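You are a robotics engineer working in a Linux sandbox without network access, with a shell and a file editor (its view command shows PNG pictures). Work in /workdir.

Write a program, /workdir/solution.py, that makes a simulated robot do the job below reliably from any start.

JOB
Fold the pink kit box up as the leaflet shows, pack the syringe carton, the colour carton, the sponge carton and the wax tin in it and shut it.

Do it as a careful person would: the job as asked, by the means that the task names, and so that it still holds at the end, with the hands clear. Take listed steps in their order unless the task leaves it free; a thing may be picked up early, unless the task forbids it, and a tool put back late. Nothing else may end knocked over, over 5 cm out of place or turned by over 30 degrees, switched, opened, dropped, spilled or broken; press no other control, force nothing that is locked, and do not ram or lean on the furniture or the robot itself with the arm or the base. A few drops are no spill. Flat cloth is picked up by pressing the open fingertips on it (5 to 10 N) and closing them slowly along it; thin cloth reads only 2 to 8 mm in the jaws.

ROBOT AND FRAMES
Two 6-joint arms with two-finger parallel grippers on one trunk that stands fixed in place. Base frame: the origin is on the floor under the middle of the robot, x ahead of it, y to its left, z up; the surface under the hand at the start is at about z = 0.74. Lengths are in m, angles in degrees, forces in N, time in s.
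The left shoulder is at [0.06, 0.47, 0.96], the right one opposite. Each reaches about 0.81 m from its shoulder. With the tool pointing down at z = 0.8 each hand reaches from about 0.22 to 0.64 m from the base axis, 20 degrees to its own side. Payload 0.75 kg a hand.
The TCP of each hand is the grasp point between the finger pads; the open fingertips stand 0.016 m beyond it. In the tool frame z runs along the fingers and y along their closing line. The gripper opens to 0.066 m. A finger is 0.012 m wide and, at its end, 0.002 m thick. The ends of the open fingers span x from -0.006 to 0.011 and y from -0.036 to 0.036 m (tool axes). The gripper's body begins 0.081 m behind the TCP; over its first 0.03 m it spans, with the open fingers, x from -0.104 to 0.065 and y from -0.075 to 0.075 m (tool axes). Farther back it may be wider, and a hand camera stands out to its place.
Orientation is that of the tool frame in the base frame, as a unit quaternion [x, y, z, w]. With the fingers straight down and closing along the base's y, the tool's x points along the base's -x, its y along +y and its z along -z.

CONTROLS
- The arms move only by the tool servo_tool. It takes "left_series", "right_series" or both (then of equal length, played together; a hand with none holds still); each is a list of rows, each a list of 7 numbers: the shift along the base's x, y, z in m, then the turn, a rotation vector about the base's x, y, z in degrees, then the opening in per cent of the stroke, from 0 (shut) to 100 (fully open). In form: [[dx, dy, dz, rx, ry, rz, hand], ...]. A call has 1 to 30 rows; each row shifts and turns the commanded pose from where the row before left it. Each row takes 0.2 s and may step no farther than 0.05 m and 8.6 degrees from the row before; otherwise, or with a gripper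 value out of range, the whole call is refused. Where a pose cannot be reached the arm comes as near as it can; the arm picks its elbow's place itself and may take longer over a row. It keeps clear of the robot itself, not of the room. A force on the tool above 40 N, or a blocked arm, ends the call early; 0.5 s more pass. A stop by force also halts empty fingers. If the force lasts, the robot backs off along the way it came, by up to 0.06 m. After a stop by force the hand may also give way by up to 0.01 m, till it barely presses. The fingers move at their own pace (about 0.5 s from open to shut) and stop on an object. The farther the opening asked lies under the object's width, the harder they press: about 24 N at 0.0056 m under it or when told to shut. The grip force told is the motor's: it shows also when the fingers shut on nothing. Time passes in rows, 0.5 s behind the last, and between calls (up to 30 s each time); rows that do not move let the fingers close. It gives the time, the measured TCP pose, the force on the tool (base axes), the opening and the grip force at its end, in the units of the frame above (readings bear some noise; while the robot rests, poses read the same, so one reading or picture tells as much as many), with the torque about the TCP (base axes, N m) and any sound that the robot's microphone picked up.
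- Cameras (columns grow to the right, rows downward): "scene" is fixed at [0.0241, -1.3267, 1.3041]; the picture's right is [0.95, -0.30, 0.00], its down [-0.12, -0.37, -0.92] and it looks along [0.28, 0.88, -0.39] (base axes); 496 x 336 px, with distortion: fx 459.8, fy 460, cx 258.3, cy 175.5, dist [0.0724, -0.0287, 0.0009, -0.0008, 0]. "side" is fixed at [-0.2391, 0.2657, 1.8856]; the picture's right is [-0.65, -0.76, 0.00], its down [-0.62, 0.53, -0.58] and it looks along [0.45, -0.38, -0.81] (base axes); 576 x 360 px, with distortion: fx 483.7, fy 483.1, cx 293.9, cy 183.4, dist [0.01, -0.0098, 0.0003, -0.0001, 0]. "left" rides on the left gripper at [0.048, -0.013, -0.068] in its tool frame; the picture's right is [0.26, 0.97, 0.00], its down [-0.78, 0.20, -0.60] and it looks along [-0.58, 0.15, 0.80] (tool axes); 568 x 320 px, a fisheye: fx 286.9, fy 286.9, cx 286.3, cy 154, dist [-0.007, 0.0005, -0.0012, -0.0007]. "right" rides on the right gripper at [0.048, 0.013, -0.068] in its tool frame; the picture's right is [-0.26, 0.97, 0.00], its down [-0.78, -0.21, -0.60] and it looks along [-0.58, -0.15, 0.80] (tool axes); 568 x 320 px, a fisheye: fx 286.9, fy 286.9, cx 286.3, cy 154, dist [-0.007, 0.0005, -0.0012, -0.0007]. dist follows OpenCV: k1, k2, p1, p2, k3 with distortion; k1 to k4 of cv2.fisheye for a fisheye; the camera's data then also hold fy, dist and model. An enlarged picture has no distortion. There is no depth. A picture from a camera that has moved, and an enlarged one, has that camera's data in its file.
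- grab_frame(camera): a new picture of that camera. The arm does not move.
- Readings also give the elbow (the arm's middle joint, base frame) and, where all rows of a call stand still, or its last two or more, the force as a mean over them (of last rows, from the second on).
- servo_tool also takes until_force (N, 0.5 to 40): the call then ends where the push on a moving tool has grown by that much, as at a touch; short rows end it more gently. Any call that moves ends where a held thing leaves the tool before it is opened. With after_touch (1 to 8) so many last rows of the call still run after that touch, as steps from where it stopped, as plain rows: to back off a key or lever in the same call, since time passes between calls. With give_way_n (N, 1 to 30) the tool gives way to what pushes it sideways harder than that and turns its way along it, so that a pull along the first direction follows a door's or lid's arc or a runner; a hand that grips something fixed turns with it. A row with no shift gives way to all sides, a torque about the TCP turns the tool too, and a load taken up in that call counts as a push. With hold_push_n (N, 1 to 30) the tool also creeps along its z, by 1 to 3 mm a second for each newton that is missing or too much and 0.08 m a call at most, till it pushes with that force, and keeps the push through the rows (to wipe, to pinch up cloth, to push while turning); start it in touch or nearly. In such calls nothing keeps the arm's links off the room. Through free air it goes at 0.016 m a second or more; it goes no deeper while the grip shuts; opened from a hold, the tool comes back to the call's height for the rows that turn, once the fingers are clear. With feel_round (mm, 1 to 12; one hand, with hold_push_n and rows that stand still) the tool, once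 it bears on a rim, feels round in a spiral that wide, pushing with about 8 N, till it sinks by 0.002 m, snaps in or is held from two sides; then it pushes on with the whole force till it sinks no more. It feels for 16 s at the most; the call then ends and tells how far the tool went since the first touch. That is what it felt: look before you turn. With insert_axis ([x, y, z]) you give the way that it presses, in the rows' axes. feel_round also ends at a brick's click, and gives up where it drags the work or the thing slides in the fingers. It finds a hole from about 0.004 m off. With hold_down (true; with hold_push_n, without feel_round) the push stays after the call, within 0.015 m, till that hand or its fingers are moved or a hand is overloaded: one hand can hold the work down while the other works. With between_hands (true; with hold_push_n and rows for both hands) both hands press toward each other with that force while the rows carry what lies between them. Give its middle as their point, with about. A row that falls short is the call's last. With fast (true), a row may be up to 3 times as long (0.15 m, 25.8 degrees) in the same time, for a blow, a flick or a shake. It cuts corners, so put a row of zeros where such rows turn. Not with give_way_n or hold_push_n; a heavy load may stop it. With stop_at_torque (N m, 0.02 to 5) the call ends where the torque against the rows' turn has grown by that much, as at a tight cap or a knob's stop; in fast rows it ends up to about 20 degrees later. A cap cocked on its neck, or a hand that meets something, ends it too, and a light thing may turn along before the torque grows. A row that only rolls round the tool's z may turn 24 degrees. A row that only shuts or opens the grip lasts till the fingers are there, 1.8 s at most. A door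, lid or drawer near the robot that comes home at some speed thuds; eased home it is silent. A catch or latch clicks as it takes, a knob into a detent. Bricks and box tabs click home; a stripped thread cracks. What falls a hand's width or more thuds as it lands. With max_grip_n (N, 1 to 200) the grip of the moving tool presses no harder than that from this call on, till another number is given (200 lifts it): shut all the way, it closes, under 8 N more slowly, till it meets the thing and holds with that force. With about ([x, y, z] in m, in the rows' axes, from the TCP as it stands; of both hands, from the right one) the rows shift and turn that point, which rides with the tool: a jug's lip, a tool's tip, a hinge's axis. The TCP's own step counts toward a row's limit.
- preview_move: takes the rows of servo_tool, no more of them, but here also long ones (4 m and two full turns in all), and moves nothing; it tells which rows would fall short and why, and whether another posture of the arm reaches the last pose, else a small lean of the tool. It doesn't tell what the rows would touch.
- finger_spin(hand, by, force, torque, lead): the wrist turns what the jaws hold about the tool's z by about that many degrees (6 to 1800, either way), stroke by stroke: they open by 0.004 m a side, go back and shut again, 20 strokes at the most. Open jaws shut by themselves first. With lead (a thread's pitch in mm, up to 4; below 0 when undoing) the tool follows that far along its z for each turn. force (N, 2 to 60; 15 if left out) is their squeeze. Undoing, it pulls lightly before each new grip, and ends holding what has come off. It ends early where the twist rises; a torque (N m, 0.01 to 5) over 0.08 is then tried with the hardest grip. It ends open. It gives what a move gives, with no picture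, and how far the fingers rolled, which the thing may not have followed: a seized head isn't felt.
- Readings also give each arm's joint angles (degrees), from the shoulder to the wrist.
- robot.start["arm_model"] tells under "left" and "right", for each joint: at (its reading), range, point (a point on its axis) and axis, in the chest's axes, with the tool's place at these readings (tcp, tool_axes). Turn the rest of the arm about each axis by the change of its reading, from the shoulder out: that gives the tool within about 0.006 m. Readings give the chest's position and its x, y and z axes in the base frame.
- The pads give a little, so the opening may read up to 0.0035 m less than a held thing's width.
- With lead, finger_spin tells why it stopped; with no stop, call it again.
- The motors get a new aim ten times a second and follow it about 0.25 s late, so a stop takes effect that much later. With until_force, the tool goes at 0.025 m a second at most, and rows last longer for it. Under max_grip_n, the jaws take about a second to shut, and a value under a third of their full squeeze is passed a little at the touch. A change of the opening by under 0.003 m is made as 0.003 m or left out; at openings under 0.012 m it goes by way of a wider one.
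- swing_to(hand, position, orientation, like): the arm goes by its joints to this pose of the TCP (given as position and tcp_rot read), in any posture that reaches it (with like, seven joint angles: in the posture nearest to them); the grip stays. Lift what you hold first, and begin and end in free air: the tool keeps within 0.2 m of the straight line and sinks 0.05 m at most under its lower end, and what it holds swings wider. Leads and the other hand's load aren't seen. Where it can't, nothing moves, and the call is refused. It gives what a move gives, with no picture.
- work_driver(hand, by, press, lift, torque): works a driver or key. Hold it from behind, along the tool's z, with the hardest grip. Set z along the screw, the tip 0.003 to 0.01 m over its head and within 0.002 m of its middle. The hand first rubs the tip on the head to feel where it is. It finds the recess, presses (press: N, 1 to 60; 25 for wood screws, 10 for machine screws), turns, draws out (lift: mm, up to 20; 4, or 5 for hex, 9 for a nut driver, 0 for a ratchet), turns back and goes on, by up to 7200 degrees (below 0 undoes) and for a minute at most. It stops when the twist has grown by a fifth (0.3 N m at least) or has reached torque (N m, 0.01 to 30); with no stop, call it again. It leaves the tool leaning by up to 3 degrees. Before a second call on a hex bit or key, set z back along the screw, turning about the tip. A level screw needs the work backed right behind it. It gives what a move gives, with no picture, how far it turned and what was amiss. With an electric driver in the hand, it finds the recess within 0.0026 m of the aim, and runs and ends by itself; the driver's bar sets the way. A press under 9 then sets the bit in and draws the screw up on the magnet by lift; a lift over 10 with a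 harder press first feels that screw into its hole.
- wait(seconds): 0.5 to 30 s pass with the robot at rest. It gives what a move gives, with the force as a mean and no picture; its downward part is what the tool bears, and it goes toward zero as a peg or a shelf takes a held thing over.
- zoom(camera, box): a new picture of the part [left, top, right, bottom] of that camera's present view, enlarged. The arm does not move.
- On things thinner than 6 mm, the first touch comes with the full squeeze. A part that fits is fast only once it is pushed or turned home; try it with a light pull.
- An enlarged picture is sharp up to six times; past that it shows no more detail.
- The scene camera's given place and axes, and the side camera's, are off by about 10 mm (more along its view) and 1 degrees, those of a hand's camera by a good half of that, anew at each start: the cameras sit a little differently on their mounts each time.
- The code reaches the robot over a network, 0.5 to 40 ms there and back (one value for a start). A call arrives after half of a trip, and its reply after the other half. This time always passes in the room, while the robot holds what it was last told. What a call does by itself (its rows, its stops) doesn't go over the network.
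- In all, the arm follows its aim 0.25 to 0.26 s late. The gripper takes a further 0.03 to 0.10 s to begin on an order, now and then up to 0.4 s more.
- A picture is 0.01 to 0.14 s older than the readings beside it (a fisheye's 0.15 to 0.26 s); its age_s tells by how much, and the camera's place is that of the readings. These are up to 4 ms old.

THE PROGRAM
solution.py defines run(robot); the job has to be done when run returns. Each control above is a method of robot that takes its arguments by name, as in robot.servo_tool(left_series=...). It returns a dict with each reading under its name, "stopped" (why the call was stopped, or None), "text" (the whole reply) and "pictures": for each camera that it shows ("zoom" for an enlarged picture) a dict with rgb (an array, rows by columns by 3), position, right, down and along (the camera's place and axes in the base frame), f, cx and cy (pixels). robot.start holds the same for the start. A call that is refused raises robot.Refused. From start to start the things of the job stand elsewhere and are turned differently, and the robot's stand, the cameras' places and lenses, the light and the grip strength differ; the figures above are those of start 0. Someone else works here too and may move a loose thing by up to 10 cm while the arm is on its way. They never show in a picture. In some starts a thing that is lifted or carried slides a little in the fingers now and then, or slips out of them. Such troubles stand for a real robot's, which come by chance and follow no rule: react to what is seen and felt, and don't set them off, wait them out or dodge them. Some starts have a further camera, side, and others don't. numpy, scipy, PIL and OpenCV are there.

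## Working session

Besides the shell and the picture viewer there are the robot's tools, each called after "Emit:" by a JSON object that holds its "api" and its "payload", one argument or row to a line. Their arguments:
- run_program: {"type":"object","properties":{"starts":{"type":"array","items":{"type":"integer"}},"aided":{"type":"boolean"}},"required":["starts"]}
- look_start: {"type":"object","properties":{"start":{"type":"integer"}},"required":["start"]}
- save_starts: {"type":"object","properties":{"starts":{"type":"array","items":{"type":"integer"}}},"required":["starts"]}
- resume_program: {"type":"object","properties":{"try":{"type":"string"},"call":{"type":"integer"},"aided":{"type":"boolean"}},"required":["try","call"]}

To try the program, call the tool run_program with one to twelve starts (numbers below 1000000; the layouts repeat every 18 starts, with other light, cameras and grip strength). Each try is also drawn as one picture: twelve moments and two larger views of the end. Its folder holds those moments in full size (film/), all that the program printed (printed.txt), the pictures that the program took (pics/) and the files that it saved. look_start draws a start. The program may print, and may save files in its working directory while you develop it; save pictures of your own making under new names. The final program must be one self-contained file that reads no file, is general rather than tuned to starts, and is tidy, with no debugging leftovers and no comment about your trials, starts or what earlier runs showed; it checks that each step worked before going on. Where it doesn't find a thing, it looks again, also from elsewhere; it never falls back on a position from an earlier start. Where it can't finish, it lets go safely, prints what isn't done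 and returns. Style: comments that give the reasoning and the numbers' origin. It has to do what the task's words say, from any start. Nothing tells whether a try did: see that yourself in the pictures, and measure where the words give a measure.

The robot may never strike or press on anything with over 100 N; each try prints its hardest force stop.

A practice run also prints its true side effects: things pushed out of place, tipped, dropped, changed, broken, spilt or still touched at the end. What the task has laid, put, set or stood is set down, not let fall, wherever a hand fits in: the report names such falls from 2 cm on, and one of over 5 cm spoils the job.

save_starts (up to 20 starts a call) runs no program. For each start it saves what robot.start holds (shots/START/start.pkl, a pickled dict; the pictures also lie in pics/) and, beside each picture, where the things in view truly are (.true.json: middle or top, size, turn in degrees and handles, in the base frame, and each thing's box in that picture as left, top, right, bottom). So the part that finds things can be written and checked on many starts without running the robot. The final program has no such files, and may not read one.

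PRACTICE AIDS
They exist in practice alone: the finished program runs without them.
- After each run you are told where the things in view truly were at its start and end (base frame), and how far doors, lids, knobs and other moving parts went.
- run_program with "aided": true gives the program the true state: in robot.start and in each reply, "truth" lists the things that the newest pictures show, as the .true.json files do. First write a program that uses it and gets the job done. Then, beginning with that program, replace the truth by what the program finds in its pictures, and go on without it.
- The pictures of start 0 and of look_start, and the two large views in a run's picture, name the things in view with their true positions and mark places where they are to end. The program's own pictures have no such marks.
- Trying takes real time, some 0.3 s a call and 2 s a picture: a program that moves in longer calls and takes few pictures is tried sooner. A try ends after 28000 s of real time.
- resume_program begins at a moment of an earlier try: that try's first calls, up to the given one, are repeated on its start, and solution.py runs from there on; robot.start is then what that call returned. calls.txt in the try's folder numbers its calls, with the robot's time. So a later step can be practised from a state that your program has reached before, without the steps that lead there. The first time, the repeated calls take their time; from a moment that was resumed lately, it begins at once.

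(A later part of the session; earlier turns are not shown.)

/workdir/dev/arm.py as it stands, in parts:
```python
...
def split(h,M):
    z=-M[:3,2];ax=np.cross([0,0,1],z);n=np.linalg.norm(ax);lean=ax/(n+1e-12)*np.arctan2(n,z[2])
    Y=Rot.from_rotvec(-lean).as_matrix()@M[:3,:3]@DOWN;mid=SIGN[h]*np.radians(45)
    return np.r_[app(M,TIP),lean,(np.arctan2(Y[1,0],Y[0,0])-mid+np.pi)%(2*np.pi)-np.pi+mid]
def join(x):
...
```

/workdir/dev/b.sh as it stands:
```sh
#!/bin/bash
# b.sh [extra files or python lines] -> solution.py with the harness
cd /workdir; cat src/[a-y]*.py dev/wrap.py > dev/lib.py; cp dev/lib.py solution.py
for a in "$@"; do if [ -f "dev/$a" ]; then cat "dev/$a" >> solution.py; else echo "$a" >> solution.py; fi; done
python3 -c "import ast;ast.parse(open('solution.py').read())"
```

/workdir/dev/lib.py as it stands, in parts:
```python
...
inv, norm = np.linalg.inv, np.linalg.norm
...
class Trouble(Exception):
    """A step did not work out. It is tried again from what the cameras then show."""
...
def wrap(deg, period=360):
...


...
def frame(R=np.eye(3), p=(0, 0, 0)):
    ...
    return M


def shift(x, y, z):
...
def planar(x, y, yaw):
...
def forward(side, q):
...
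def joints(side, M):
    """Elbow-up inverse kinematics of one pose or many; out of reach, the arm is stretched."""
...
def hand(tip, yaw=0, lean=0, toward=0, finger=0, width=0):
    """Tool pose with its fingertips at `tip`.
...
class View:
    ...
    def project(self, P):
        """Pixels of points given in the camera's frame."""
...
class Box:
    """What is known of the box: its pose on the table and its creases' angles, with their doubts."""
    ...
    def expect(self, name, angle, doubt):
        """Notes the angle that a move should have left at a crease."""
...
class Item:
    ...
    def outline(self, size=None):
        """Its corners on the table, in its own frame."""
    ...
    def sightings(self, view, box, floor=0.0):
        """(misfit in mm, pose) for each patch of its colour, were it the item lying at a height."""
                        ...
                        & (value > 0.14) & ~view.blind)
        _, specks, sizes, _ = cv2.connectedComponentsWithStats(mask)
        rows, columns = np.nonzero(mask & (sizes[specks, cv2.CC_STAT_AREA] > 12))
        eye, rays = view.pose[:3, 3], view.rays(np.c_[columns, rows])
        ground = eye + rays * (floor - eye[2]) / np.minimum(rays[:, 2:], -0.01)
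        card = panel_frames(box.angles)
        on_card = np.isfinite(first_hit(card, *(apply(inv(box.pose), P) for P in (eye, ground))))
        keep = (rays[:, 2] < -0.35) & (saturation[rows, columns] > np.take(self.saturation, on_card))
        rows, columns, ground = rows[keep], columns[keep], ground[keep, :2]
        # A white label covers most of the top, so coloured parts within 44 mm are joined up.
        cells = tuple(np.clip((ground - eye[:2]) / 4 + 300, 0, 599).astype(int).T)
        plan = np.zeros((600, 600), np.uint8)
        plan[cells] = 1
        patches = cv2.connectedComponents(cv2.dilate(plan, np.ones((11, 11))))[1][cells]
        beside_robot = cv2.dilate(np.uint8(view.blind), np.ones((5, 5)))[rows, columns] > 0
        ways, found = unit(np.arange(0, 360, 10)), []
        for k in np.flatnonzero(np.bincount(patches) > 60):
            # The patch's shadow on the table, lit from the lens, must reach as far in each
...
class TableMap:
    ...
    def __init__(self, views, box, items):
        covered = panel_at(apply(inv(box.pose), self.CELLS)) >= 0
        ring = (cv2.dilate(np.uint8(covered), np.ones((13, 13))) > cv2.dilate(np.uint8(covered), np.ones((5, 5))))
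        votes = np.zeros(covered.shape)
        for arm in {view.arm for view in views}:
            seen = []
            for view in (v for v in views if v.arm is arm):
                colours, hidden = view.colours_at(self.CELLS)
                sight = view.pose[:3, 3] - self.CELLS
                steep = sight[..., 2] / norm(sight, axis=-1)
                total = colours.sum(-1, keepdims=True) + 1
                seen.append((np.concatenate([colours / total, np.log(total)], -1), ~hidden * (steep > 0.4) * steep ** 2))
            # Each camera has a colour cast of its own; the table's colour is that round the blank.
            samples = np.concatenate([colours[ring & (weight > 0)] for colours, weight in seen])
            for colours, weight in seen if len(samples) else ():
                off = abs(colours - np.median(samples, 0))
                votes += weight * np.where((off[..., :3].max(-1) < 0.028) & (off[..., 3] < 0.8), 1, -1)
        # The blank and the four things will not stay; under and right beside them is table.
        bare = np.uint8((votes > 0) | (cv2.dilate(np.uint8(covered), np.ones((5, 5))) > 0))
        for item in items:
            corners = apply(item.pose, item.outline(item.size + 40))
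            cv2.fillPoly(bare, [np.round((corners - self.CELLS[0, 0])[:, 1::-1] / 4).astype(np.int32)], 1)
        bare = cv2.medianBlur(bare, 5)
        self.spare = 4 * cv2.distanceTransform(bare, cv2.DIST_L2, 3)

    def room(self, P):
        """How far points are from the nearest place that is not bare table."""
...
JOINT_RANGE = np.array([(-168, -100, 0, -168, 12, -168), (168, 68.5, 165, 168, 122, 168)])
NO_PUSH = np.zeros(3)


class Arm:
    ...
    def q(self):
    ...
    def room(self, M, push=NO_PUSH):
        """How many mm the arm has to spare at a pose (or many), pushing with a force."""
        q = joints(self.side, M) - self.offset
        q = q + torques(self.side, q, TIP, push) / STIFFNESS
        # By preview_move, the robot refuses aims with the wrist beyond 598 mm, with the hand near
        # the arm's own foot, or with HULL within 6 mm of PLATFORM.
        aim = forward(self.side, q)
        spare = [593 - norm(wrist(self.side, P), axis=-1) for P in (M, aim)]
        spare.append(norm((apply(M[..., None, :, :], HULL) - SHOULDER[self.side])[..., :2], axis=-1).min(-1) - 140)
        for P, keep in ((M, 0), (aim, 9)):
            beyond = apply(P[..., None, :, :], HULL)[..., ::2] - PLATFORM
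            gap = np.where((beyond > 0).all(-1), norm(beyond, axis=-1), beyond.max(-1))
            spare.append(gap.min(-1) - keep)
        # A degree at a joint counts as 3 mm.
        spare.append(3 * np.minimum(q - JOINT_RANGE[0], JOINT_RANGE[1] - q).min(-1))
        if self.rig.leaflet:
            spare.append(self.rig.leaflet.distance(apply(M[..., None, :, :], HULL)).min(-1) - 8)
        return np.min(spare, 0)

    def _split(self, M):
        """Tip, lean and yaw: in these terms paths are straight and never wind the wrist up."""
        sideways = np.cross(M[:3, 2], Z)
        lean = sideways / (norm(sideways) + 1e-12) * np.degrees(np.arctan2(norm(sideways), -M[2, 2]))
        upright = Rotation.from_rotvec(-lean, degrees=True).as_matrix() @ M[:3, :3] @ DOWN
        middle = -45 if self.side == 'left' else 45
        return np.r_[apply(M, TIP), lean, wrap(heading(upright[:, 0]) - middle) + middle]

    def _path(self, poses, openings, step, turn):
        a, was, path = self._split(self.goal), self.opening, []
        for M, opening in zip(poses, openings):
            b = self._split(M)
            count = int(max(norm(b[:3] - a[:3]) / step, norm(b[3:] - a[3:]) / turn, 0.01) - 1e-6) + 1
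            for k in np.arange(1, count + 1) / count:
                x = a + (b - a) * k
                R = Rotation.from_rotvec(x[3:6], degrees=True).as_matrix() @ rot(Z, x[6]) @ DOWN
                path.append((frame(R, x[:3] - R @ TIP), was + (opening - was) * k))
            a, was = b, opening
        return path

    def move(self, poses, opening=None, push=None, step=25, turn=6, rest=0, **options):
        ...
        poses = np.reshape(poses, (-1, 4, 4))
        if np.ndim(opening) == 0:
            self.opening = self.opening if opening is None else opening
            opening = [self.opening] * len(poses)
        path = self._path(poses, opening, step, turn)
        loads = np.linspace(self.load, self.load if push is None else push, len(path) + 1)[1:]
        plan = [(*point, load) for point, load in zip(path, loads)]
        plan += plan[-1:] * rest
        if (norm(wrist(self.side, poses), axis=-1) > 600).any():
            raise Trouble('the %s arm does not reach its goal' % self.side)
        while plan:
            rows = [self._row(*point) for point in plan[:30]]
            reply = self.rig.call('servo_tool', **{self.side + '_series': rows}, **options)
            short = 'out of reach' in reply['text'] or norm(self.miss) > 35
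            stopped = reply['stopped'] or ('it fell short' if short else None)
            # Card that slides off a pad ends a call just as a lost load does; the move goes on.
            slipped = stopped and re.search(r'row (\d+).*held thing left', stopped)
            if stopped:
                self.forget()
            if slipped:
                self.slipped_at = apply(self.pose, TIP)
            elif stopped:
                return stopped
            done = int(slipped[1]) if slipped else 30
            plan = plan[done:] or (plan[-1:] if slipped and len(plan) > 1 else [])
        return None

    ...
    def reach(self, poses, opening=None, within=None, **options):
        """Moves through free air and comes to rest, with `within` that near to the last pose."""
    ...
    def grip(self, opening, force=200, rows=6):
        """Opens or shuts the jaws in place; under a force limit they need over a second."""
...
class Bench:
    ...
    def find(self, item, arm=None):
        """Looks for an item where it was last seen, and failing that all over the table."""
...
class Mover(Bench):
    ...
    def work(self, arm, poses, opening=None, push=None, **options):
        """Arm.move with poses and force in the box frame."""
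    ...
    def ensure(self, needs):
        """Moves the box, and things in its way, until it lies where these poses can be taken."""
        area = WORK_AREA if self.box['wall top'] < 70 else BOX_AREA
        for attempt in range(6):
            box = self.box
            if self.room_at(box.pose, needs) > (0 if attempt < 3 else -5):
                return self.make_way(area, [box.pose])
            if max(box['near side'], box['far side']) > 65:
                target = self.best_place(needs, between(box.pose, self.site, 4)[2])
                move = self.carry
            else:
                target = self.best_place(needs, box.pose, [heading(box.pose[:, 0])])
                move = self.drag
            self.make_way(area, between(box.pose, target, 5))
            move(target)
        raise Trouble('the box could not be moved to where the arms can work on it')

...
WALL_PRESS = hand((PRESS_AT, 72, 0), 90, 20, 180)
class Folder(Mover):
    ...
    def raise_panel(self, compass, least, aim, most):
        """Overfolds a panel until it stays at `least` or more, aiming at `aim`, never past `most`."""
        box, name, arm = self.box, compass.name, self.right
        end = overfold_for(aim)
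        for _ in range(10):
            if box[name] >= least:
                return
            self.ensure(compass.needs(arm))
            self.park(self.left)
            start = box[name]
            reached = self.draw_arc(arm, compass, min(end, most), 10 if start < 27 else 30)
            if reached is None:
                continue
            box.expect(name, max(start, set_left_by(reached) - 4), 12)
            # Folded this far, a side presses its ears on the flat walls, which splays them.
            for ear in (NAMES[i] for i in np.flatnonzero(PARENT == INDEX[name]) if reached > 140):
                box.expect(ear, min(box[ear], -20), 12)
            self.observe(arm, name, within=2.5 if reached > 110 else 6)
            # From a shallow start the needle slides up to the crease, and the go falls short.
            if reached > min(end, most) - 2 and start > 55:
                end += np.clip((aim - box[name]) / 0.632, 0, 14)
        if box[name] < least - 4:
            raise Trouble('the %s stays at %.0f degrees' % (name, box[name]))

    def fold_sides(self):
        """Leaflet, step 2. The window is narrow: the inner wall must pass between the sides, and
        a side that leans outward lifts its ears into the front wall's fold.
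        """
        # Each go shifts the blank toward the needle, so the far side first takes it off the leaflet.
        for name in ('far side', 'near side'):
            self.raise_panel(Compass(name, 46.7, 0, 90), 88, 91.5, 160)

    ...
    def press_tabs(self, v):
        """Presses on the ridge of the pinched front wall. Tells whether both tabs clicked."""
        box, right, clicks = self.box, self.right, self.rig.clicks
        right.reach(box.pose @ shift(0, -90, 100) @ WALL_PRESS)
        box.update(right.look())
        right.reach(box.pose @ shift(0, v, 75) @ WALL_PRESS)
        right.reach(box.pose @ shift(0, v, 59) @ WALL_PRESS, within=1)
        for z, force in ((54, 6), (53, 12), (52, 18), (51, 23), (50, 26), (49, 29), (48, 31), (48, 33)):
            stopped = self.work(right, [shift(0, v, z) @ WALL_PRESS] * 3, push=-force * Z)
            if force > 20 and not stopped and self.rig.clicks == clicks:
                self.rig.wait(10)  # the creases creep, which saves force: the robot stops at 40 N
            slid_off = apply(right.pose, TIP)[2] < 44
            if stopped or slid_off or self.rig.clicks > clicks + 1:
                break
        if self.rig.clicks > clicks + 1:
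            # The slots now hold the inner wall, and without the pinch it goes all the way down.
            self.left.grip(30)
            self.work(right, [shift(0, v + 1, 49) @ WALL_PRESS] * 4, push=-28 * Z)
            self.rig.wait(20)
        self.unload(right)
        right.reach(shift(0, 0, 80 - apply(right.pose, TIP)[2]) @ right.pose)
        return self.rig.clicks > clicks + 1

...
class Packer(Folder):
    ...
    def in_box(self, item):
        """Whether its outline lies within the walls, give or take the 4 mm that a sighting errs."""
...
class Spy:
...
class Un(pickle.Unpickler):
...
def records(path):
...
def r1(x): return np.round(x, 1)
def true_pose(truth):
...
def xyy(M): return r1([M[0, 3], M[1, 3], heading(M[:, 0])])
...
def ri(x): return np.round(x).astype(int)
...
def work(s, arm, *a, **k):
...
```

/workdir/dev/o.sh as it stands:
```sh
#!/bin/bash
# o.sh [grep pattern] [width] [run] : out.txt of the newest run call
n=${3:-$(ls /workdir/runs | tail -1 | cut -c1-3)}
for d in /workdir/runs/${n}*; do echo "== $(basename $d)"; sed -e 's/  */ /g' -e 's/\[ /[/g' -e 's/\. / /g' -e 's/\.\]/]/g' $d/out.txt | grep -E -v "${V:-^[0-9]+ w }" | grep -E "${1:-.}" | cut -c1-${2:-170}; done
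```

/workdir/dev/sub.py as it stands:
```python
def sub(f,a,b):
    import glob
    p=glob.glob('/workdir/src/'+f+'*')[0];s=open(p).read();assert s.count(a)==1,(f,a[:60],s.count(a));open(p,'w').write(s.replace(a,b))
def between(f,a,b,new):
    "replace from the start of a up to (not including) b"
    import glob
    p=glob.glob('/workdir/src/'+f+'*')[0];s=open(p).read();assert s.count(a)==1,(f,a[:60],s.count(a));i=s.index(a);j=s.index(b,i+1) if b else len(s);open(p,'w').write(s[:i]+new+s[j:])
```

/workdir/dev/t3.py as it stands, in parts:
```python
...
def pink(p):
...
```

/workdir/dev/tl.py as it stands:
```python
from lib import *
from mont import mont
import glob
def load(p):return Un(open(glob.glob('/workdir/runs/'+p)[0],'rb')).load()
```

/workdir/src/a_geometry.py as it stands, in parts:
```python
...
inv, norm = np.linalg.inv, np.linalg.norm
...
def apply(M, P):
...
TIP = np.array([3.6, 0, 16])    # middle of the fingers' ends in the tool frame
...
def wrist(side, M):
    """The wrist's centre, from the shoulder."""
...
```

```bash
cd /workdir/dev; ls ../runs | tail -4; for r in 073 074 075 076; do ./o.sh 'STEP|TROUBLE|EXC|FINAL|END|!|False' 170 $r; done
```

```text
073_start1
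073_start2
073_start3
073_start5
== 073_start1
0 STEP 0 survey t=0 cpu=0
46 STEP 1 clear_the_table t=91 cpu=7
115 STEP 2 fold_sides t=228 cpu=19
514 STEP 3 fold_ears t=1379 cpu=40
602 STEP 4 raise_front t=1666 cpu=48
655 STEP 5 roll_front t=1833 cpu=50
693 ! wait heard:click, click
698 ! servo_tool right hand out of reach, approached as f:row 2 (row 2: the arm would meet the other arm; short by 0.003 m and 0.0 degrees)
698 TROUBLE Trouble('the right arm was stopped: it fell short') reach<press_tabs<<genexpr><roll_front<attempt
737 ! servo_tool stopped in row 3 (left hand): the force on the tool passed its limit at 50 N (the readings are from after the 
737 TROUBLE Trouble('the left arm was stopped: stopped in row 3 (left hand): the force on the tool passed its limit at 50 N (the readings are from after the stop) reach<r
803 ! servo_tool stopped in row 3 (right hand): the force on the tool passed its limit at 41 N (the readings are from after the
806 ! servo_tool right hand out of reach, approached as f:row 2 (row 2: the arm would meet the other arm; short by 0.013 m and 0.0 degrees)
806 TROUBLE Trouble('the right arm was stopped: it fell short') reach<press_tabs<<genexpr><roll_front<attempt
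871 ! servo_tool stopped in row 3 (right hand): the force on the tool passed its limit at 41 N (the readings are from after the
873 ! servo_tool right hand out of reach, approached as f:row 2 (row 2: the arm would meet the other arm; short by 0.01 m and 0.0 degrees)
873 TROUBLE Trouble('the right arm was stopped: it fell short') reach<press_tabs<<genexpr><roll_front<attempt
886 EXC Traceback (most recent call last):
== 073_start2
0 STEP 0 survey t=0 cpu=0
42 ! servo_tool left hand out of reach, approached as fa:row 12 (row 12: joint 6 at its end (1 is at the shoulder); short by 0.005 m and 5.0 degrees)
42 TROUBLE Trouble('the left arm was stopped: it fell short') reach<travel<calibrate<survey<attempt
85 ! servo_tool left hand out of reach, approached as fa:row 12 (row 12: joint 6 at its end (1 is at the shoulder); short by 0.005 m and 6.0 degrees)
85 TROUBLE Trouble('the left arm was stopped: it fell short') reach<travel<calibrate<survey<attempt
128 ! servo_tool left hand out of reach, approached as fa:row 12 (row 12: joint 6 at its end (1 is at the shoulder); short by 0.006 m and 6.0 degrees)
128 TROUBLE Trouble('the left arm was stopped: it fell short') reach<travel<calibrate<survey<attempt
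174 ! servo_tool left hand out of reach, approached as fa:row 13 (row 13: joint 6 at its end (1 is at the shoulder); short by 0.005 m and 5.0 degrees)
174 TROUBLE Trouble('the left arm was stopped: it fell short') reach<travel<calibrate<survey<attempt
175 EXC Traceback (most recent call last):
== 073_start3
0 STEP 0 survey t=0 cpu=0
48 STEP 1 clear_the_table t=96 cpu=7
56 ! servo_tool stopped in row 7 (left hand): the held thing left the tool; the commanded pose is now the measured one
62 bring False [416 226 0]
99 STEP 2 fold_sides t=182 cpu=15
433 STEP 3 fold_ears t=1175 cpu=35
528 STEP 4 raise_front t=1473 cpu=43
559 ! servo_tool stopped in row 8 (left hand): the held thing left the tool; the commanded pose is now the measured one
582 STEP 5 roll_front t=1643 cpu=45
598 ! servo_tool stopped in row 3 (left hand): the held thing left the tool; the commanded pose is now the measured one
600 ! servo_tool stopped in row 2 (left hand): the held thing left the tool; the commanded pose is now the measured one
627 ! wait heard:click, click
640 STEP 6 fold_wings t=1772 cpu=46
701 ! servo_tool stopped in row 3 (right hand): the held thing left the tool; the commanded pose is now the measured one
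856 STEP 7 pack t=2328 cpu=54
877 pick syr l False at [470 203 -140] err [20.6 2.9 -0.4] lean 0 w 66.1 G 0.1
1032 TROUBLE Trouble('the colour carton was not found') find<inspect_box<pack<attempt
1037 TROUBLE Trouble('the sponge carton could not be put out of the way') stow<make_way<ensure<pack<attempt
1043 TROUBLE Trouble('the sponge carton could not be put out of the way') stow<make_way<ensure<pack<attempt
1049 TROUBLE Trouble('the sponge carton could not be put out of the way') stow<make_way<ensure<pack<attempt
1050 EXC Traceback (most recent call last):
== 073_start5
0 STEP 0 survey t=0 cpu=0
46 STEP 1 clear_the_table t=94 cpu=7
116 STEP 2 fold_sides t=236 cpu=19
116 TROUBLE Trouble('the left arm does not reach its goal') move<reach<travel<fly<park<raise_panel<fold_sides<attempt
126 TROUBLE Trouble('the left arm does not reach its goal') move<reach<travel<fly<park<raise_panel<fold_sides<attempt
138 TROUBLE Trouble('the left arm does not reach its goal') move<reach<travel<fly<park<raise_panel<fold_sides<attempt
150 TROUBLE Trouble('the left arm does not reach its goal') move<reach<travel<fly<park<raise_panel<fold_sides<attempt
150 EXC Traceback (most recent call last):
== 074*
== 075*
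== 076*sed: can't read /workdir/runs/074*/out.txt: No such file or directory
sed: can't read /workdir/runs/075*/out.txt: No such file or directory
sed: can't read /workdir/runs/076*/out.txt: No such file or directory
```

```bash
cd /workdir/dev; cat > /tmp/t.py <<'E'
from tl import *
job=load('073_start5/t116.pkl')[0]
a=job.left
print('pose',ri(apply(a.pose,TIP)),'wrist',norm(wrist('left',a.pose)),norm(wrist('left',a.read_pose)),norm(wrist('left',a.goal)),'room',a.room(a.goal),'miss',r1(a.miss),'off',r1(a.offset),r1(a.q))
job=load('073_start2/t42.pkl')[0]
a=job.left
print('pose',ri(apply(a.pose,TIP)),'off',r1(a.offset),r1(a.q), a._split(a.pose).round())
E
PYTHONPATH=.:$PYTHONPATH python3 /tmp/t.py; sed -n 60,141p ../src/a_geometry.py; ./o.sh 'draw_arc|carry|drag|best_place|FAIL|STEP' 100 073_start1 | head -60
```

```text
pose [534 153 159] wrist 605.3769256498055 605.2746001114916 605.3769256498055 room -12.376925649805457 miss [0. 0. 0.] off [-0.5  0.5 -0.5  1.7  0.9 -3.1] [-32.4  61.3  16.3  -3.6 104.7 -30.2]
pose [162 -27 134] off [-1.4  1.1 -1.7  2.1 -0.8  1.5] [ -89.6   20.4  107.6   55.2   39.5 -174.9] [162. -27. 134. -27. -33.   0.  40.]

def planar(x, y, yaw):
    return frame(rot(Z, yaw), np.stack([x, y, np.zeros_like(x)], -1))


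def apply(M, P):
    return np.einsum('...ij,...j->...i', M[..., :3, :3], np.asarray(P, float)) + M[..., :3, 3]


def twist(x):
    return frame(Rotation.from_rotvec(x[3:6], degrees=True).as_matrix(), x[:3])


def untwist(M):
    return np.r_[M[:3, 3], Rotation.from_matrix(M[:3, :3]).as_rotvec(degrees=True)]


def grid(*axes):
    return np.stack(np.meshgrid(*axes, indexing='ij'), -1)


# -------------------------------------------------------------------------------------- kinematics

# Joint axes and link offsets as in robot.start['arm_model']; the last link ends at the TCP.
SHOULDER = {'left': np.array([60.0, 470, 220]), 'right': np.array([60.0, -470, 220])}
CHAIN = ((Z, (0, 0, 0)), (Y, (0, 0, 0)), (Y, (59.6, 0, 300)),
         (Z, (0, 0, 200)), (Y, (0, 0, 100)), (Z, (0, 0, 199.7)))
DOWN = np.diag([-1.0, 1, -1])   # fingers straight down, closing along y
TIP = np.array([3.6, 0, 16])    # middle of the fingers' ends in the tool frame
OPEN = 66.0


def links(side, q):
    M, out = frame(p=SHOULDER[side]), []
    for (axis, offset), angle in zip(CHAIN, np.moveaxis(q, -1, 0)):
        M = M @ frame(rot(axis, angle), offset)
        out.append(M)
    return out


def forward(side, q):
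    return links(side, q)[-1]


def wrist(side, M):
    """The wrist's centre, from the shoulder."""
    return apply(M, (0, 0, -199.7)) - SHOULDER[side]


def joints(side, M):
    """Elbow-up inverse kinematics of one pose or many; out of reach, the arm is stretched."""
    w = wrist(side, M)
    upper, crook = np.hypot(59.6, 300), np.arctan2(59.6, 300)
    bend = np.arccos(np.clip(((w * w).sum(-1) - upper ** 2 - 300 ** 2) / (600 * upper), -1, 1))
    dip = (np.arctan2(norm(w[..., :2], axis=-1), w[..., 2])
           - np.arctan2(300 * np.sin(bend), upper + 300 * np.cos(bend)))
    q0, q1, q2 = heading(w), np.degrees(dip - crook), np.degrees(bend + crook)
    W = np.swapaxes(rot(Z, q0) @ rot(Y, q1 + q2), -1, -2) @ M[..., :3, :3]
    return np.stack([q0, q1, q2, heading(W[..., :, 2]),
                     np.degrees(np.arccos(np.clip(W[..., 2, 2], -1, 1))),
                     heading(W[..., 2, :] * (-1, 1, 0))], -1)


def torques(side, q, point, force):
    """Joint torques (N m) that exert a force at a point of the tool."""
    chain = links(side, q)
    at = apply(chain[-1], point)
    return np.stack([(np.cross(at - M[..., :3, 3], force) * (M[..., :3, :3] @ axis)).sum(-1)
                     for M, (axis, _) in zip(chain, CHAIN)], -1) / 1000


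def hand(tip, yaw=0, lean=0, toward=0, finger=0, width=0):
    """Tool pose with its fingertips at `tip`.

    At yaw 0 the jaws close along y and the camera looks along x. The hand leans by `lean` toward
    the heading `toward`. With finger = +-1, `tip` is the inner edge of the finger on the tool's
    +-y side, the jaws being `width` apart.
    """
    R = rot((*unit(toward + 90), 0), lean) @ rot(Z, yaw) @ DOWN
    return frame(R, np.asarray(tip, float) - R @ (TIP + Y * finger * width / 2))


== 073_start1
0 STEP 0 survey t=0 cpu=0
46 STEP 1 clear_the_table t=91 cpu=7
46 best_place [390 -20 0] room 22
115 STEP 2 fold_sides t=228 cpu=19
130 draw_arc fs -0 to 38
151 draw_arc fs 8 to 59
170 draw_arc fs 18 to 72
194 draw_arc fs 33 to 97
214 draw_arc fs 42 to 108
229 draw_arc fs 64 to 153
231 see r FAIL 120/0.52 [328 -204 6] err [42.3 4.8 -0.5] fs=87(84)?12 ffe=-20(-1)?12 fbe=-20(-1)?12
236 best_place [350 -80 0] room 18
252 carry [352, -80, 0]
267 draw_arc fs 84 to 159
282 draw_arc fs 87 to 160
284 best_place [400 -70 0] room 19
296 carry [399, -72, 0]
312 draw_arc ns 0 to 38
330 draw_arc ns 18 to 71
348 draw_arc ns 35 to 103
364 draw_arc ns 59 to 153
366 best_place [400 -70 0] room 19
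378 carry [400, -72, 0]
392 draw_arc ns 82 to 160
394 best_place [400 -70 0] room 19
408 carry [400, -67, 0]
423 draw_arc ns 85 to 160
438 draw_arc ns 88 to 160
440 best_place [400 -70 0] room 19
482 carry [400, -74, 0]
496 draw_arc ns 88 to 160
512 draw_arc ns 88 to 160
514 STEP 3 fold_ears t=1379 cpu=40
514 best_place [390 -20 0] room 22
525 carry [391, -22, 0]
602 STEP 4 raise_front t=1666 cpu=48
618 draw_arc iw 0 to 40
655 STEP 5 roll_front t=1833 cpu=50
728 see l FAIL 13/0.38 [387 -22 -1] err [6.1 6.7 0.8] wt=60(89)?3 iw=130(90)?5 ffe=86(90)?4
732 see l FAIL 9/0.30 [392 -20 -1] err [10.9 8.7 0.7] wt=60(89)?3 iw=131(90)?4 ffe=86(90)
768 see l FAIL 14/0.34 [390 -24 -2] err [7 6.5 0.6] wt=60(92)?3 iw=130(87)?7 ffe=81(90)?4 nfe=86(90)
837 see l FAIL 12/0.36 [388 -16 -2] err [7.1 6.5 0.6] wt=60(89)?3 iw=131(90)?5 ffe=81(90)?4 nfe=86(9
```

```bash
cd /workdir/dev; ./o.sh 'pick|bring|TROUBLE' 120 073_start3; cat > /tmp/t.py <<'E'
from tl import *
job=load('073_start3/s7.pkl')[0]
ims=[];last=0
for r in records('/workdir/runs/073_start3/data.pkl'):
    if r[0]=='sight' and r[1]>860:
        _,n,view,name,pose,angles,T=r
        b=Box();b.pose,b.angles=pose,angles
        it=[i for i in job.items if i.name==name][0]; t=T.get(name)
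        if n<880 or (name[0]=='c' and 925<n<975):
            print(n,name[:3],ri(view.pose[:3,3]),[(float(round(m,1)),ri(xyy(M)).tolist()) for m,M in it.sightings(view,b) if m<25], t and ri(np.array(t['centre'][:2])*1000))
        if name[0]=='c' and n>935 and len(ims)<4 and n!=last:
            last=n
            im=view.rgb[...,::-1].copy()
            hue, sat, val = cv2.split(cv2.cvtColor(view.smooth * view.arm.balance / 255, cv2.COLOR_RGB2HSV))
            m2=im.copy()
            m=(abs(wrap(hue - it.hue[0])) < it.hue[1]) & (sat > it.saturation[1]) & (val > 0.14) & ~view.blind
            m2[m]=(255,255,0)
            c=view.project(apply(inv(view.pose),pose[:3,3])).astype(int)
            x0=int(np.clip(c[0]-110,0,348));y0=int(np.clip(c[1]-100,0,120))
            ims.append(np.vstack([cv2.resize(a[y0:y0+200,x0:x0+220],None,fx=1.4,fy=1.4) for a in (im,m2)]))
cv2.imwrite('/workdir/v/m.png',np.hstack(ims))
E
PYTHONPATH=.:$PYTHONPATH python3 /tmp/t.py
```

```text
== 073_start3
55 pick col l True at [416 226 2] err [5.4 -3.5 0.4] lean 0 w 41.0 G 7.5
62 bring False [416 226 0]
72 pick col l True at [416 225 4] err [6.7 -4 0.6] lean 0 w 41.0 G 7.2
81 bring True [416 252 0]
90 pick spo l True at [375 131 133] err [5.4 -2.7 -0.4] lean 0 w 39.1 G 7.7
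97 bring True [320 300 150]
877 pick syr l False at [470 203 -140] err [20.6 2.9 -0.4] lean 0 w 66.1 G 0.1
890 pick syr l True at [458 198 39] err [8.5 -1.9 -0.8] lean 0 w 29.3 G 7.3
903 bring True [347 -21 180]
915 pick col l True at [419 250 0] err [6.3 -3.1 -0.1] lean 0 w 41.0 G 7.1
925 bring True [348 48 -90]
937 pick spo l True at [322 299 151] err [7.5 -3 -0.3] lean 0 w 54.7 G 6.6
949 bring True [398 38 90]
1032 TROUBLE Trouble('the colour carton was not found') find<inspect_box<pack<attempt
1037 TROUBLE Trouble('the sponge carton could not be put out of the way') stow<make_way<ensure<pack<attempt
1043 TROUBLE Trouble('the sponge carton could not be put out of the way') stow<make_way<ensure<pack<attempt
1049 TROUBLE Trouble('the sponge carton could not be put out of the way') stow<make_way<ensure<pack<attempt
875 syr [434 228 241] [(0.7, [529, 232, 40])] [522 236]
877 syr [499 199 137] [(4.0, [470, 203, -140])] [449 200]
927 col [245  14 258] [(2.6, [348, 45, 90])] [343  47]
951 col [245  17 262] [(19.2, [306, 434, 180]), (20.8, [387, 18, 133])] [343  47]
953 col [345 128 262] [(17.5, [386, 36, 167])] [343  47]
955 col [235 149 230] [(8.8, [359, 47, 76]), (12.0, [448, -28, 110])] [343  47]
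957 col [252  38 235] [(18.8, [384, 24, 135])] [343  47]
959 col [357 -54 233] [(8.6, [375, 42, -5])] [343  47]
959 col [357 -54 233] [(8.6, [375, 42, -5])] [343  47]
961 col [281  33 244] [(14.6, [381, 40, 165])] [343  47]
963 col [382 -55 236] [(8.2, [374, 44, 1])] [343  47]
963 col [382 -55 236] [(8.2, [374, 44, 1])] [343  47]
```

View /workdir/v/m.png

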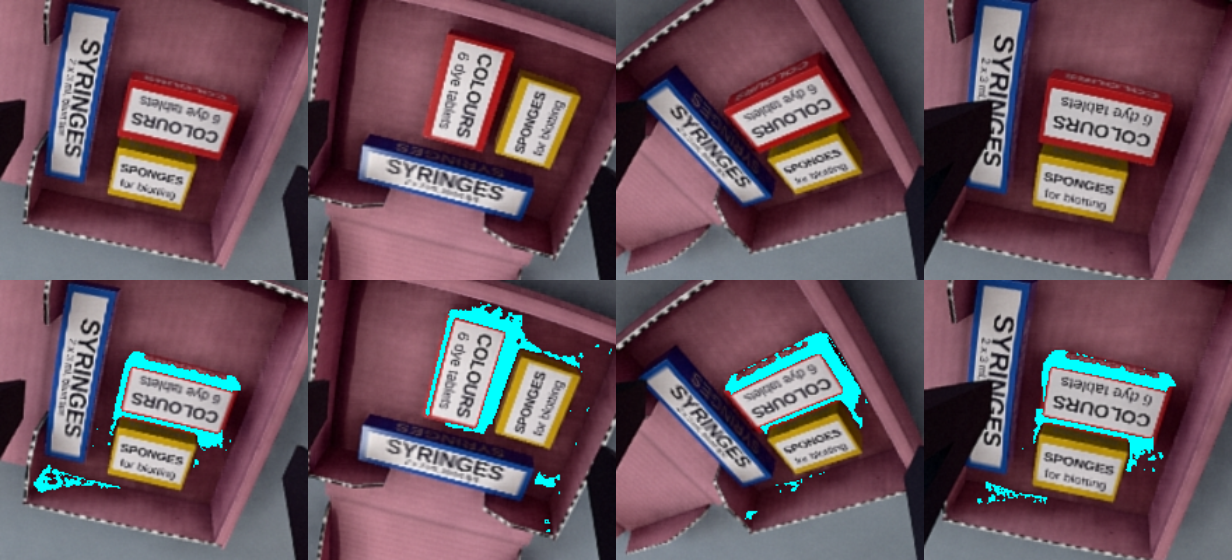

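```bash
cd /workdir/dev; cat > /tmp/t.py <<'E'
from tl import *
for run,lo in (('073_start3',926),('069_start4',811)):
  job=load(run+'/s7.pkl')[0] if run[:3]=='073' else load(run+'/s8.pkl')[0]
  last=0;cnt=0
  for r in records('/workdir/runs/%s/data.pkl'%run):
    if r[0]=='sight' and r[1]>lo and r[1]!=last and cnt<6:
        _,n,view,name,pose,angles,T=r; last=n
        t=T.get('colour carton'); B=true_pose(T)
        if t is None or B is None or norm(view.pose[:2,3]-pose[:2,3])>160: continue
        cnt+=1
        it=job.items[1]
        M=pose@inv(B)@planar(t['centre'][0]*1000,t['centre'][1]*1000,t['yaw'])
        P=np.r_[it.outline()+(0,0,3),it.outline()+(0,0,22)]
        px=view.project(apply(inv(view.pose)@M,P))
        own=np.zeros(view.pink.shape,np.uint8);cv2.fillConvexPoly(own,cv2.convexHull(px.astype(np.int32)),1)
        top=np.zeros_like(own);cv2.fillConvexPoly(top,cv2.convexHull(px[4:].astype(np.int32)),1)
        near=cv2.dilate(own,np.ones((81,81)))-cv2.dilate(own,np.ones((9,9)))
        hue, sat, val = cv2.split(cv2.cvtColor(view.smooth * view.arm.balance / 255, cv2.COLOR_RGB2HSV))
        m=(abs(wrap(hue - 354)) < 10) & (sat > .6) & (val > 0.14) & ~view.blind
        f=lambda k:'n%4d h%s s%s v%s'%(k.sum(),*[np.round(np.percentile(a[k],[10,50,90]),d).tolist() for a,d in ((wrap(hue.astype(float)),0),(sat.astype(float),2),(val.astype(float),2))]) if k.any() else '-'
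        print(n,'top ',f(m&(top>0)));print('    side',f(m&(own>top)));print('    leak',f(m&(near>0)&(sat>.68)))
E
PYTHONPATH=.:$PYTHONPATH python3 /tmp/t.py
```

```text
927 top  n 970 h[-5.0, -3.0, -2.0] s[0.71, 0.81, 0.86] v[0.45, 0.58, 0.61]
    side n 269 h[-10.0, -8.0, -6.0] s[0.61, 0.67, 0.82] v[0.38, 0.42, 0.48]
    leak -
951 top  n 936 h[-5.0, -2.0, -1.0] s[0.69, 0.8, 0.86] v[0.48, 0.61, 0.65]
    side n 232 h[-11.0, -9.0, -6.0] s[0.61, 0.66, 0.81] v[0.39, 0.44, 0.49]
    leak n  78 h[-16.0, -15.0, -8.0] s[0.68, 0.7, 0.72] v[0.21, 0.24, 0.26]
953 top  n 924 h[-5.0, -2.0, -1.0] s[0.64, 0.73, 0.86] v[0.47, 0.64, 0.7]
    side n 192 h[-14.0, -11.0, -7.0] s[0.81, 0.91, 0.95] v[0.24, 0.27, 0.35]
    leak n 339 h[-16.0, -14.0, -2.0] s[0.69, 0.72, 0.81] v[0.16, 0.23, 0.25]
957 top  n 990 h[-5.0, -2.0, -1.0] s[0.72, 0.82, 0.86] v[0.44, 0.58, 0.6]
    side n 532 h[-10.0, -7.0, -4.0] s[0.63, 0.75, 0.84] v[0.38, 0.44, 0.52]
    leak n 136 h[-16.0, -15.0, -5.0] s[0.68, 0.7, 0.73] v[0.2, 0.23, 0.25]
959 top  n1320 h[-6.0, -1.0, -1.0] s[0.69, 0.82, 0.89] v[0.3, 0.65, 0.71]
    side n 327 h[-13.0, -11.0, -8.0] s[0.76, 0.91, 0.95] v[0.27, 0.3, 0.36]
    leak n  52 h[-16.0, -15.0, -7.0] s[0.68, 0.69, 0.71] v[0.24, 0.25, 0.27]
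961 top  n1228 h[-5.0, -1.0, -0.0] s[0.72, 0.84, 0.89] v[0.4, 0.57, 0.6]
    side n 217 h[-8.0, -5.0, -2.0] s[0.62, 0.7, 0.79] v[0.46, 0.53, 0.57]
    leak n 453 h[-16.0, -15.0, -12.0] s[0.69, 0.72, 0.76] v[0.2, 0.22, 0.24]
812 top  n1113 h[-6.0, -2.0, -0.0] s[0.66, 0.75, 0.82] v[0.35, 0.69, 0.74]
    side n 113 h[-9.0, -7.0, -6.0] s[0.61, 0.69, 0.76] v[0.45, 0.5, 0.58]
    leak -
836 top  n1186 h[-4.0, -0.0, 0.0] s[0.64, 0.77, 0.82] v[0.49, 0.74, 0.78]
    side -
    leak -
861 top  n 708 h[-6.0, -1.0, 1.0] s[0.65, 0.73, 0.81] v[0.38, 0.72, 0.79]
    side n 365 h[-9.0, -5.0, -1.0] s[0.63, 0.77, 0.9] v[0.3, 0.35, 0.41]
    leak n  18 h[-16.0, -15.0, -6.0] s[0.68, 0.7, 0.71] v[0.2, 0.21, 0.51]
```

```bash
cd /workdir/dev; cat > /tmp/e.py <<'E'
from sub import *
sub('d_',"""        rows, columns, ground = rows[keep], columns[keep], ground[keep, :2]
""","""        # Deep in the box's corners the card is as red as the colour carton, but under half as bright.
        keep &= ~on_card | (value[rows, columns] > 0.5 * np.percentile(np.r_[0, value[rows, columns][keep]], 80))
        rows, columns, ground = rows[keep], columns[keep], ground[keep, :2]
""")
sub('e_',"""        # A degree at a joint counts as 3 mm.
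""","""        # The last joint must not get there by way of a full turn. A degree counts as 3 mm.
        q[..., 5] = wrap(q[..., 5] - q[..., 0] + self._yaw(M)) + q[..., 0] - self._yaw(M)
""")
between('e_',"    def _split(self, M):","    def _path(",'''    def _yaw(self, M):
        """The hand's yaw as in hand(), counted through the middle of the wrist's range."""
        middle = -45 if self.side == 'left' else 45
        turn = np.degrees(np.arctan2(-M[..., 1, 0] - M[..., 0, 1], M[..., 1, 1] - M[..., 0, 0]))
        return wrap(turn - middle) + middle

    def _split(self, M):
        """Tip, lean and yaw: in these terms paths are straight and never wind the wrist up."""
        sideways = np.cross(M[:3, 2], Z)
        lean = sideways / (norm(sideways) + 1e-12) * np.degrees(np.arctan2(norm(sideways), -M[2, 2]))
        return np.r_[apply(M, TIP), lean, self._yaw(M)]

    def _within_reach(self, M):
        """The pose, drawn in toward the shoulder if the arm would have to be stretched straight."""
        w = wrist(self.side, M)
        return frame(p=w * min(0, 595 / norm(w) - 1)) @ M

''')
sub('e_',"path.append((frame(R, x[:3] - R @ TIP), was","path.append((self._within_reach(frame(R, x[:3] - R @ TIP)), was")
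sub('e_',"if (norm(wrist(self.side, poses), axis=-1) > 600).any():","if norm(wrist(self.side, poses[-1])) > 612:")
sub('e_',"""            if stopped:
                raise Trouble('the %s arm was stopped: %s' % (self.side, stopped))
""","""            if stopped == FELL_SHORT and norm(apply(poses[-1], TIP) - apply(self.pose, TIP)) < (within or 20):
                return
            if stopped:
                raise Trouble('the %s arm was stopped: %s' % (self.side, stopped))
""")
sub('e_',"('it fell short' if short else None)","(FELL_SHORT if short else None)")
sub('e_',"NO_PUSH = np.zeros(3)\n","NO_PUSH = np.zeros(3)\nFELL_SHORT = 'it fell short'\n")
sub('i_',"""        for item in items:
            if item in unseen:
                self.find(item)
            item.packed = self.in_box(item)
""","""        for item in items:
            item.packed = item not in unseen and self.in_box(item)
        for item in unseen:
            self.find(item)
            item.packed = self.in_box(item)
""")
sub('h_',"90), 88, 91.5, 160)","90), 85, 91, 160)")
E
PYTHONPATH=.:$PYTHONPATH python3 /tmp/e.py; cat > x1.py <<'E'
def run(robot):
    global SPY
    SPY=Spy(robot); job,SPY.n,SPY.truth,_=Un(open('/workdir/runs/073_start1/t698.pkl','rb')).load()
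    r=job.right;B=job.box.pose
    P('offs',r1(job.left.offset),r1(r.offset))
    def prev(M):
        aim=forward('right',joints('right',M)-r.offset)
        way=(aim[:3,3]-r.aim[:3,3])/1000; turn=Rotation.from_matrix(aim[:3,:3]@r.aim[:3,:3].T).as_rotvec(degrees=True)
        t=SPY.preview_move(right_series=[[*way,*turn,0.]])['text']
        return t
    P(prev(B@hand((-40,72,75),90,20,180))[:300])
    for yaw,lean,tow in ((90,20,180),(90,28,180),(90,28,-150),(90,30,-120),(60,25,180),(120,25,180),(-90,20,180),(0,25,180),(45,30,-135),(90,35,-135),(0,30,-135)):
        out=[]
        for z in (50,80):
            ok=[u for u in range(-70,11,8) if 'short' not in prev(B@hand((u,72,z),yaw,lean,tow)).replace('none would fall short','').replace('No row would fall short','')]
            out.append((min(ok),max(ok)) if ok else None)
        P(yaw,lean,tow,out,'room',round(float(r.room(B@hand((-57,72,50),yaw,lean,tow),-30*Z))))
E
./b.sh x1.py; cat > /tmp/t.py <<'E'
from tl import *
for run,lo in (('073_start3',900),('069_start4',755)):
  job=load(run+'/s7.pkl')[0] if run[:3]=='073' else load(run+'/s8.pkl')[0]
  last=0;o=[]
  for r in records('/workdir/runs/%s/data.pkl'%run):
    if r[0]=='sight' and r[1]>lo and r[1]!=last:
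        _,n,view,name,pose,angles,T=r; last=n
        b=Box();b.pose,b.angles=pose,angles
        if norm(view.pose[:2,3]-pose[:2,3])>200: continue
        o.append('%d:'%n+' '.join(it.name[0:2]+'%.1f'%min([m for m,M in it.sightings(view,b) if norm(M[:2,3]-pose[:2,3])<100]+[99]) for it in job.items).replace('99.0','-'))
  print(' | '.join(o))
E
PYTHONPATH=.:$PYTHONPATH python3 /tmp/t.py
```

```text
905:sy3.8 co- sp- wa- | 927:sy2.9 co2.3 sp- wa- | 951:sy3.1 co1.2 sp2.2 wa- | 953:sy6.0 co3.0 sp1.5 wa- | 955:sy8.5 co4.0 sp4.3 wa- | 957:sy6.2 co2.5 sp2.4 wa- | 959:sy7.1 co0.9 sp1.3 wa- | 961:sy6.1 co1.7 sp1.7 wa- | 963:sy5.6 co2.4 sp1.2 wa- | 984:sy5.5 co2.7 sp2.5 wa- | 986:sy5.8 co1.2 sp1.1 wa- | 988:sy6.5 co0.8 sp1.6 wa- | 990:sy5.4 co2.3 sp1.2 wa- | 1011:sy6.2 co2.1 sp2.4 wa- | 1013:sy5.6 co1.4 sp1.1 wa- | 1037:sy6.8 co2.3 sp1.5 wa- | 1043:sy6.7 co2.3 sp1.4 wa- | 1049:sy6.4 co2.8 sp1.5 wa-
757:sy2.8 co- sp- wa- | 759:sy6.5 co- sp- wa- | 761:sy2.9 co- sp- wa- | 763:sy8.6 co- sp- wa- | 784:sy1.1 co- sp- wa- | 790:sy- co- sp- wa- | 812:sy3.0 co1.0 sp- wa- | 836:sy6.0 co1.0 sp1.2 wa- | 861:sy4.5 co1.6 sp1.6 wa1.7
```

Emit:
{"api": "resume_program", "payload": {
  "try": "073_start1",
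  "call": 698
}}

```text
start 1: the program ran to its end; ended at 1943 s after 243 calls; force stops 0; side effects: none; picture: runs/074_start1/film.png
truly, at the start (base frame, m): pink kit box middle [0.383, -0.199, 0.741], turned -178.0 degrees; syringe carton middle [0.306, 0.266, 0.749], turned 0.0 degrees; pink kit box inside top [0.383, -0.201, 0.743], turned -178.0 degrees; colour carton middle [0.409, 0.08, 0.749], turned 114.0 degrees; sponge carton middle [0.525, 0.162, 0.749], turned -103.0 degrees; wax tin middle [0.258, 0.032, 0.749], turned -32.0 degrees; pink kit box right front ear middle [0.265, -0.1, 0.741], turned to -0.0 degrees (shut 90.0, open 0.0); pink kit box inner wall middle [0.378, -0.045, 0.741], turned to 0.0 degrees (shut 90.0, open 0.0); pink kit box right side middle [0.268, -0.202, 0.741], turned to 0.0 degrees (shut 90.0, open 0.0); pink kit box front wall middle [0.38, -0.099, 0.741], turned to -0.0 degrees (shut 90.0, open 0.0); pink kit box wall top middle [0.379, -0.072, 0.741], turned to -0.0 degrees (shut 90.0, open 0.0); pink kit box left front ear middle [0.495, -0.093, 0.741], turned to -0.0 degrees (shut 90.0, open 0.0); pink kit box right back ear middle [0.271, -0.302, 0.741], turned to 0.0 degrees (shut 90.0, open 0.0); pink kit box back wall middle [0.386, -0.299, 0.741], turned to -0.0 degrees (shut 90.0, open 0.0); pink kit box left side middle [0.498, -0.195, 0.741], turned to 0.0 degrees (shut 90.0, open 0.0); pink kit box right lid wing middle [0.284, -0.4, 0.741], turned to 0.0 degrees (shut 90.0, open 0.0)
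truly, at the end (base frame, m): pink kit box middle [0.381, -0.028, 0.742], turned 178.0 degrees; syringe carton middle [0.306, 0.266, 0.749], turned 0.0 degrees; pink kit box inside top [0.381, -0.029, 0.743], turned 178.0 degrees; colour carton middle [0.555, 0.248, 0.749], turned -1.0 degrees; sponge carton middle [0.552, 0.331, 0.749], turned 179.0 degrees; wax tin middle [0.436, 0.26, 0.749], turned -48.0 degrees; pink kit box left front ear middle [0.445, 0.044, 0.765], turned to 89.6 degrees (shut 90.0, open 0.0); pink kit box inner wall middle [0.383, 0.042, 0.765], turned to 89.8 degrees (shut 90.0, open 0.0); pink kit box front wall middle [0.383, 0.049, 0.765], turned to 89.4 degrees (shut 90.0, open 0.0); pink kit box wall top middle [0.383, 0.046, 0.789], turned to 89.3 degrees (shut 90.0, open 0.0); pink kit box right front ear middle [0.321, 0.048, 0.765], turned to 89.6 degrees (shut 90.0, open 0.0); pink kit box left side middle [0.472, -0.031, 0.765], turned to 90.7 degrees (shut 90.0, open 0.0); pink kit box right side middle [0.29, -0.025, 0.765], turned to 90.8 degrees (shut 90.0, open 0.0); pink kit box left back ear middle [0.443, -0.102, 0.765], turned to 91.9 degrees (shut 90.0, open 0.0); pink kit box right back ear middle [0.314, -0.098, 0.765], turned to 91.4 degrees (shut 90.0, open 0.0); pink kit box back wall middle [0.377, -0.128, 0.742], turned to -0.1 degrees (shut 90.0, open 0.0)
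truly, parts that move: pink kit box right front ear turns from 90 (shut) to 0 (open) degrees: -0 at the start, -33.9 to 154.6 on the way, 89.6 at the end; pink kit box inner wall turns from 90 (shut) to 0 (open) degrees: 0 at the start, 0 to 138.4 on the way, 89.8 at the end; pink kit box right side turns from 90 (shut) to 0 (open) degrees: 0 at the start, 0 to 149.3 on the way, 90.8 at the end; pink kit box front wall turns from 90 (shut) to 0 (open) degrees: -0 at the start, -0.1 to 90.7 on the way, 89.4 at the end; pink kit box wall top turns from 90 (shut) to 0 (open) degrees: -0 at the start, -0 to 90.7 on the way, 89.3 at the end; pink kit box left front ear turns from 90 (shut) to 0 (open) degrees: -0 at the start, -27.8 to 145.7 on the way, 89.6 at the end; pink kit box right back ear turns from 90 (shut) to 0 (open) degrees: 0 at the start, -34.2 to 153 on the way, 91.4 at the end; pink kit box back wall turns from 90 (shut) to 0 (open) degrees: -0 at the start, -0.9 to 0.3 on the way, -0.1 at the end
```

```bash
cd /workdir/dev; ./o.sh . 330
```

```text
== 074_start1
698 offs [2.4 -0 0.2 -4.3 -0.1 3.3] [0.5 -0.2 0.4 1.3 -4.7 2.2]
699 right hand would fall short: row 1 (row 1: the arm would meet the other arm; short by 0.014 m and 1.0 degrees; no clear posture reaches the last pose from here; it does with the tool turned by [0.0, -15.0, 1.0] degrees about the base axes)
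721 90 20 180 [(-70, -30), None] room 32
743 90 28 180 [(-70, -6), None] room 20
765 90 28 -150 [(-70, -14), None] room 27
787 90 30 -120 [(-70, -22), (-70, -46)] room 39
809 60 25 180 [(-70, -14), None] room 30
831 120 25 180 [(-70, -14), None] room 23
853 -90 20 180 [None, None] room 6
875 0 25 180 [None, None] room 36
897 45 30 -135 [None, None] room 45
919 90 35 -135 [(-70, -14), None] room 29
941 0 30 -135 [None, None] room 47
```

```bash
cd /workdir/dev; cat > /tmp/e.py <<'E'
from sub import *
sub('h_',"""        right.reach(box.pose @ shift(0, v, 75) @ WALL_PRESS)
""","""        # The left forearm passes overhead, so the right hand comes and goes low, over the box.
        low = [shift(0, v - 30, 70) @ WALL_PRESS, shift(0, v, 65) @ WALL_PRESS]
        right.reach(box.pose @ low)
""")
sub('h_',"""        right.reach(shift(0, 0, 80 - apply(right.pose, TIP)[2]) @ right.pose)
""","""        right.reach([shift(0, 0, 62 - apply(right.pose, TIP)[2]) @ right.pose, box.pose @ low[0]])
""")
sub('h_',"""            self.left.grip(30)
            self.work(right""","""            box.expect('wall top', 88, 3)
            box.expect('inner wall', 92, 3)
            self.left.grip(30)
            self.work(right""")
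sub('h_',"""        box = self.box
        return box['front wall'] > 83 and box['wall top'] > 70 and box['wall top'] + box['inner wall'] > 168
""","""        \"\"\"Unless its tabs hold it, the front wall springs back to 60 degrees or so.\"\"\"
        return self.box['front wall'] > 82 and self.box['wall top'] + self.box['inner wall'] > 160
""")
sub('h_',"for _ in range(10):\n            if box[name] >= least:","for _ in range(14):\n            if box[name] >= least:")
E
PYTHONPATH=.:$PYTHONPATH python3 /tmp/e.py; ./b.sh; cat t_f.py; ls -d ../runs/054*/s1.pkl ../runs/054*/sx.pkl 2>/dev/null; ls ../shots | tr '\n' ' '
```

```text
from tl import *
import lib
lib.SPY=type('S',(),{'p':lambda s,*a:print(*a),'fresh':{},'truth':{}})()
for p in sys.argv[1:]:
    job,n,truth,_=load(p);job.items=kit_items();print(p);t=time.time()
    for a in job.rig.arms:a.balance=white_balance([v for v in job.views if v.arm is a],job.box)
    job.rig.leaflet=Leaflet(job.views)
    for it in job.items:job.sight(it,job.views,5)
    job.table=TableMap(job.views,job.box,job.items)
    needs=job.ear_needs()+job.front_needs();job.site=job.best_place(needs,planar(375,-50,0));print(ri([a.room(job.site@M,p) for a,M,p in needs]),time.time()-t)
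    kf=[(WORK_AREA,M) for M in between(job.box.pose,job.site,5)]
    for it in sorted(job.items,key=lambda item: norm(item.pose[:3, 3] - SHOULDER['left'])):
      for k in range(3):
        away=min(beyond_area(a,M,apply(it.pose,it.rim)) for a,M in kf)
        if away>-4 and job.best_grasp(job.left,it,True):break
        for arm in job.rig.arms:
            t=time.time();g=job.best_grasp(arm,it);s=g and job.free_spot(arm,it,*g,kf)
            if s is not None:print(it.name[:3],ri(xyy(it.pose)),arm.side,'lean',ri(np.degrees(np.arccos(-g[0][2,2]))),'->',ri(xyy(s)),r1(time.time()-t));it.pose=s;break
        else:print(it.name,'STUCK');break
    for n in('far side','near side'):
        nd=Compass(n,46.7,0,90).needs(job.right);print(n,r1(job.room_at(job.box.pose,nd)))
        try:job.best_place(nd,job.box.pose,[heading(job.box.pose[:,0])])
        except Trouble as e:print(e)
../runs/054_start11/s1.pkl
../runs/054_start12/sx.pkl
../runs/054_start16/s1.pkl
../runs/054_start7/s1.pkl
0 1 10 11 12 13 14 15 16 17 2 3 4 5 6 7 8 9 
```

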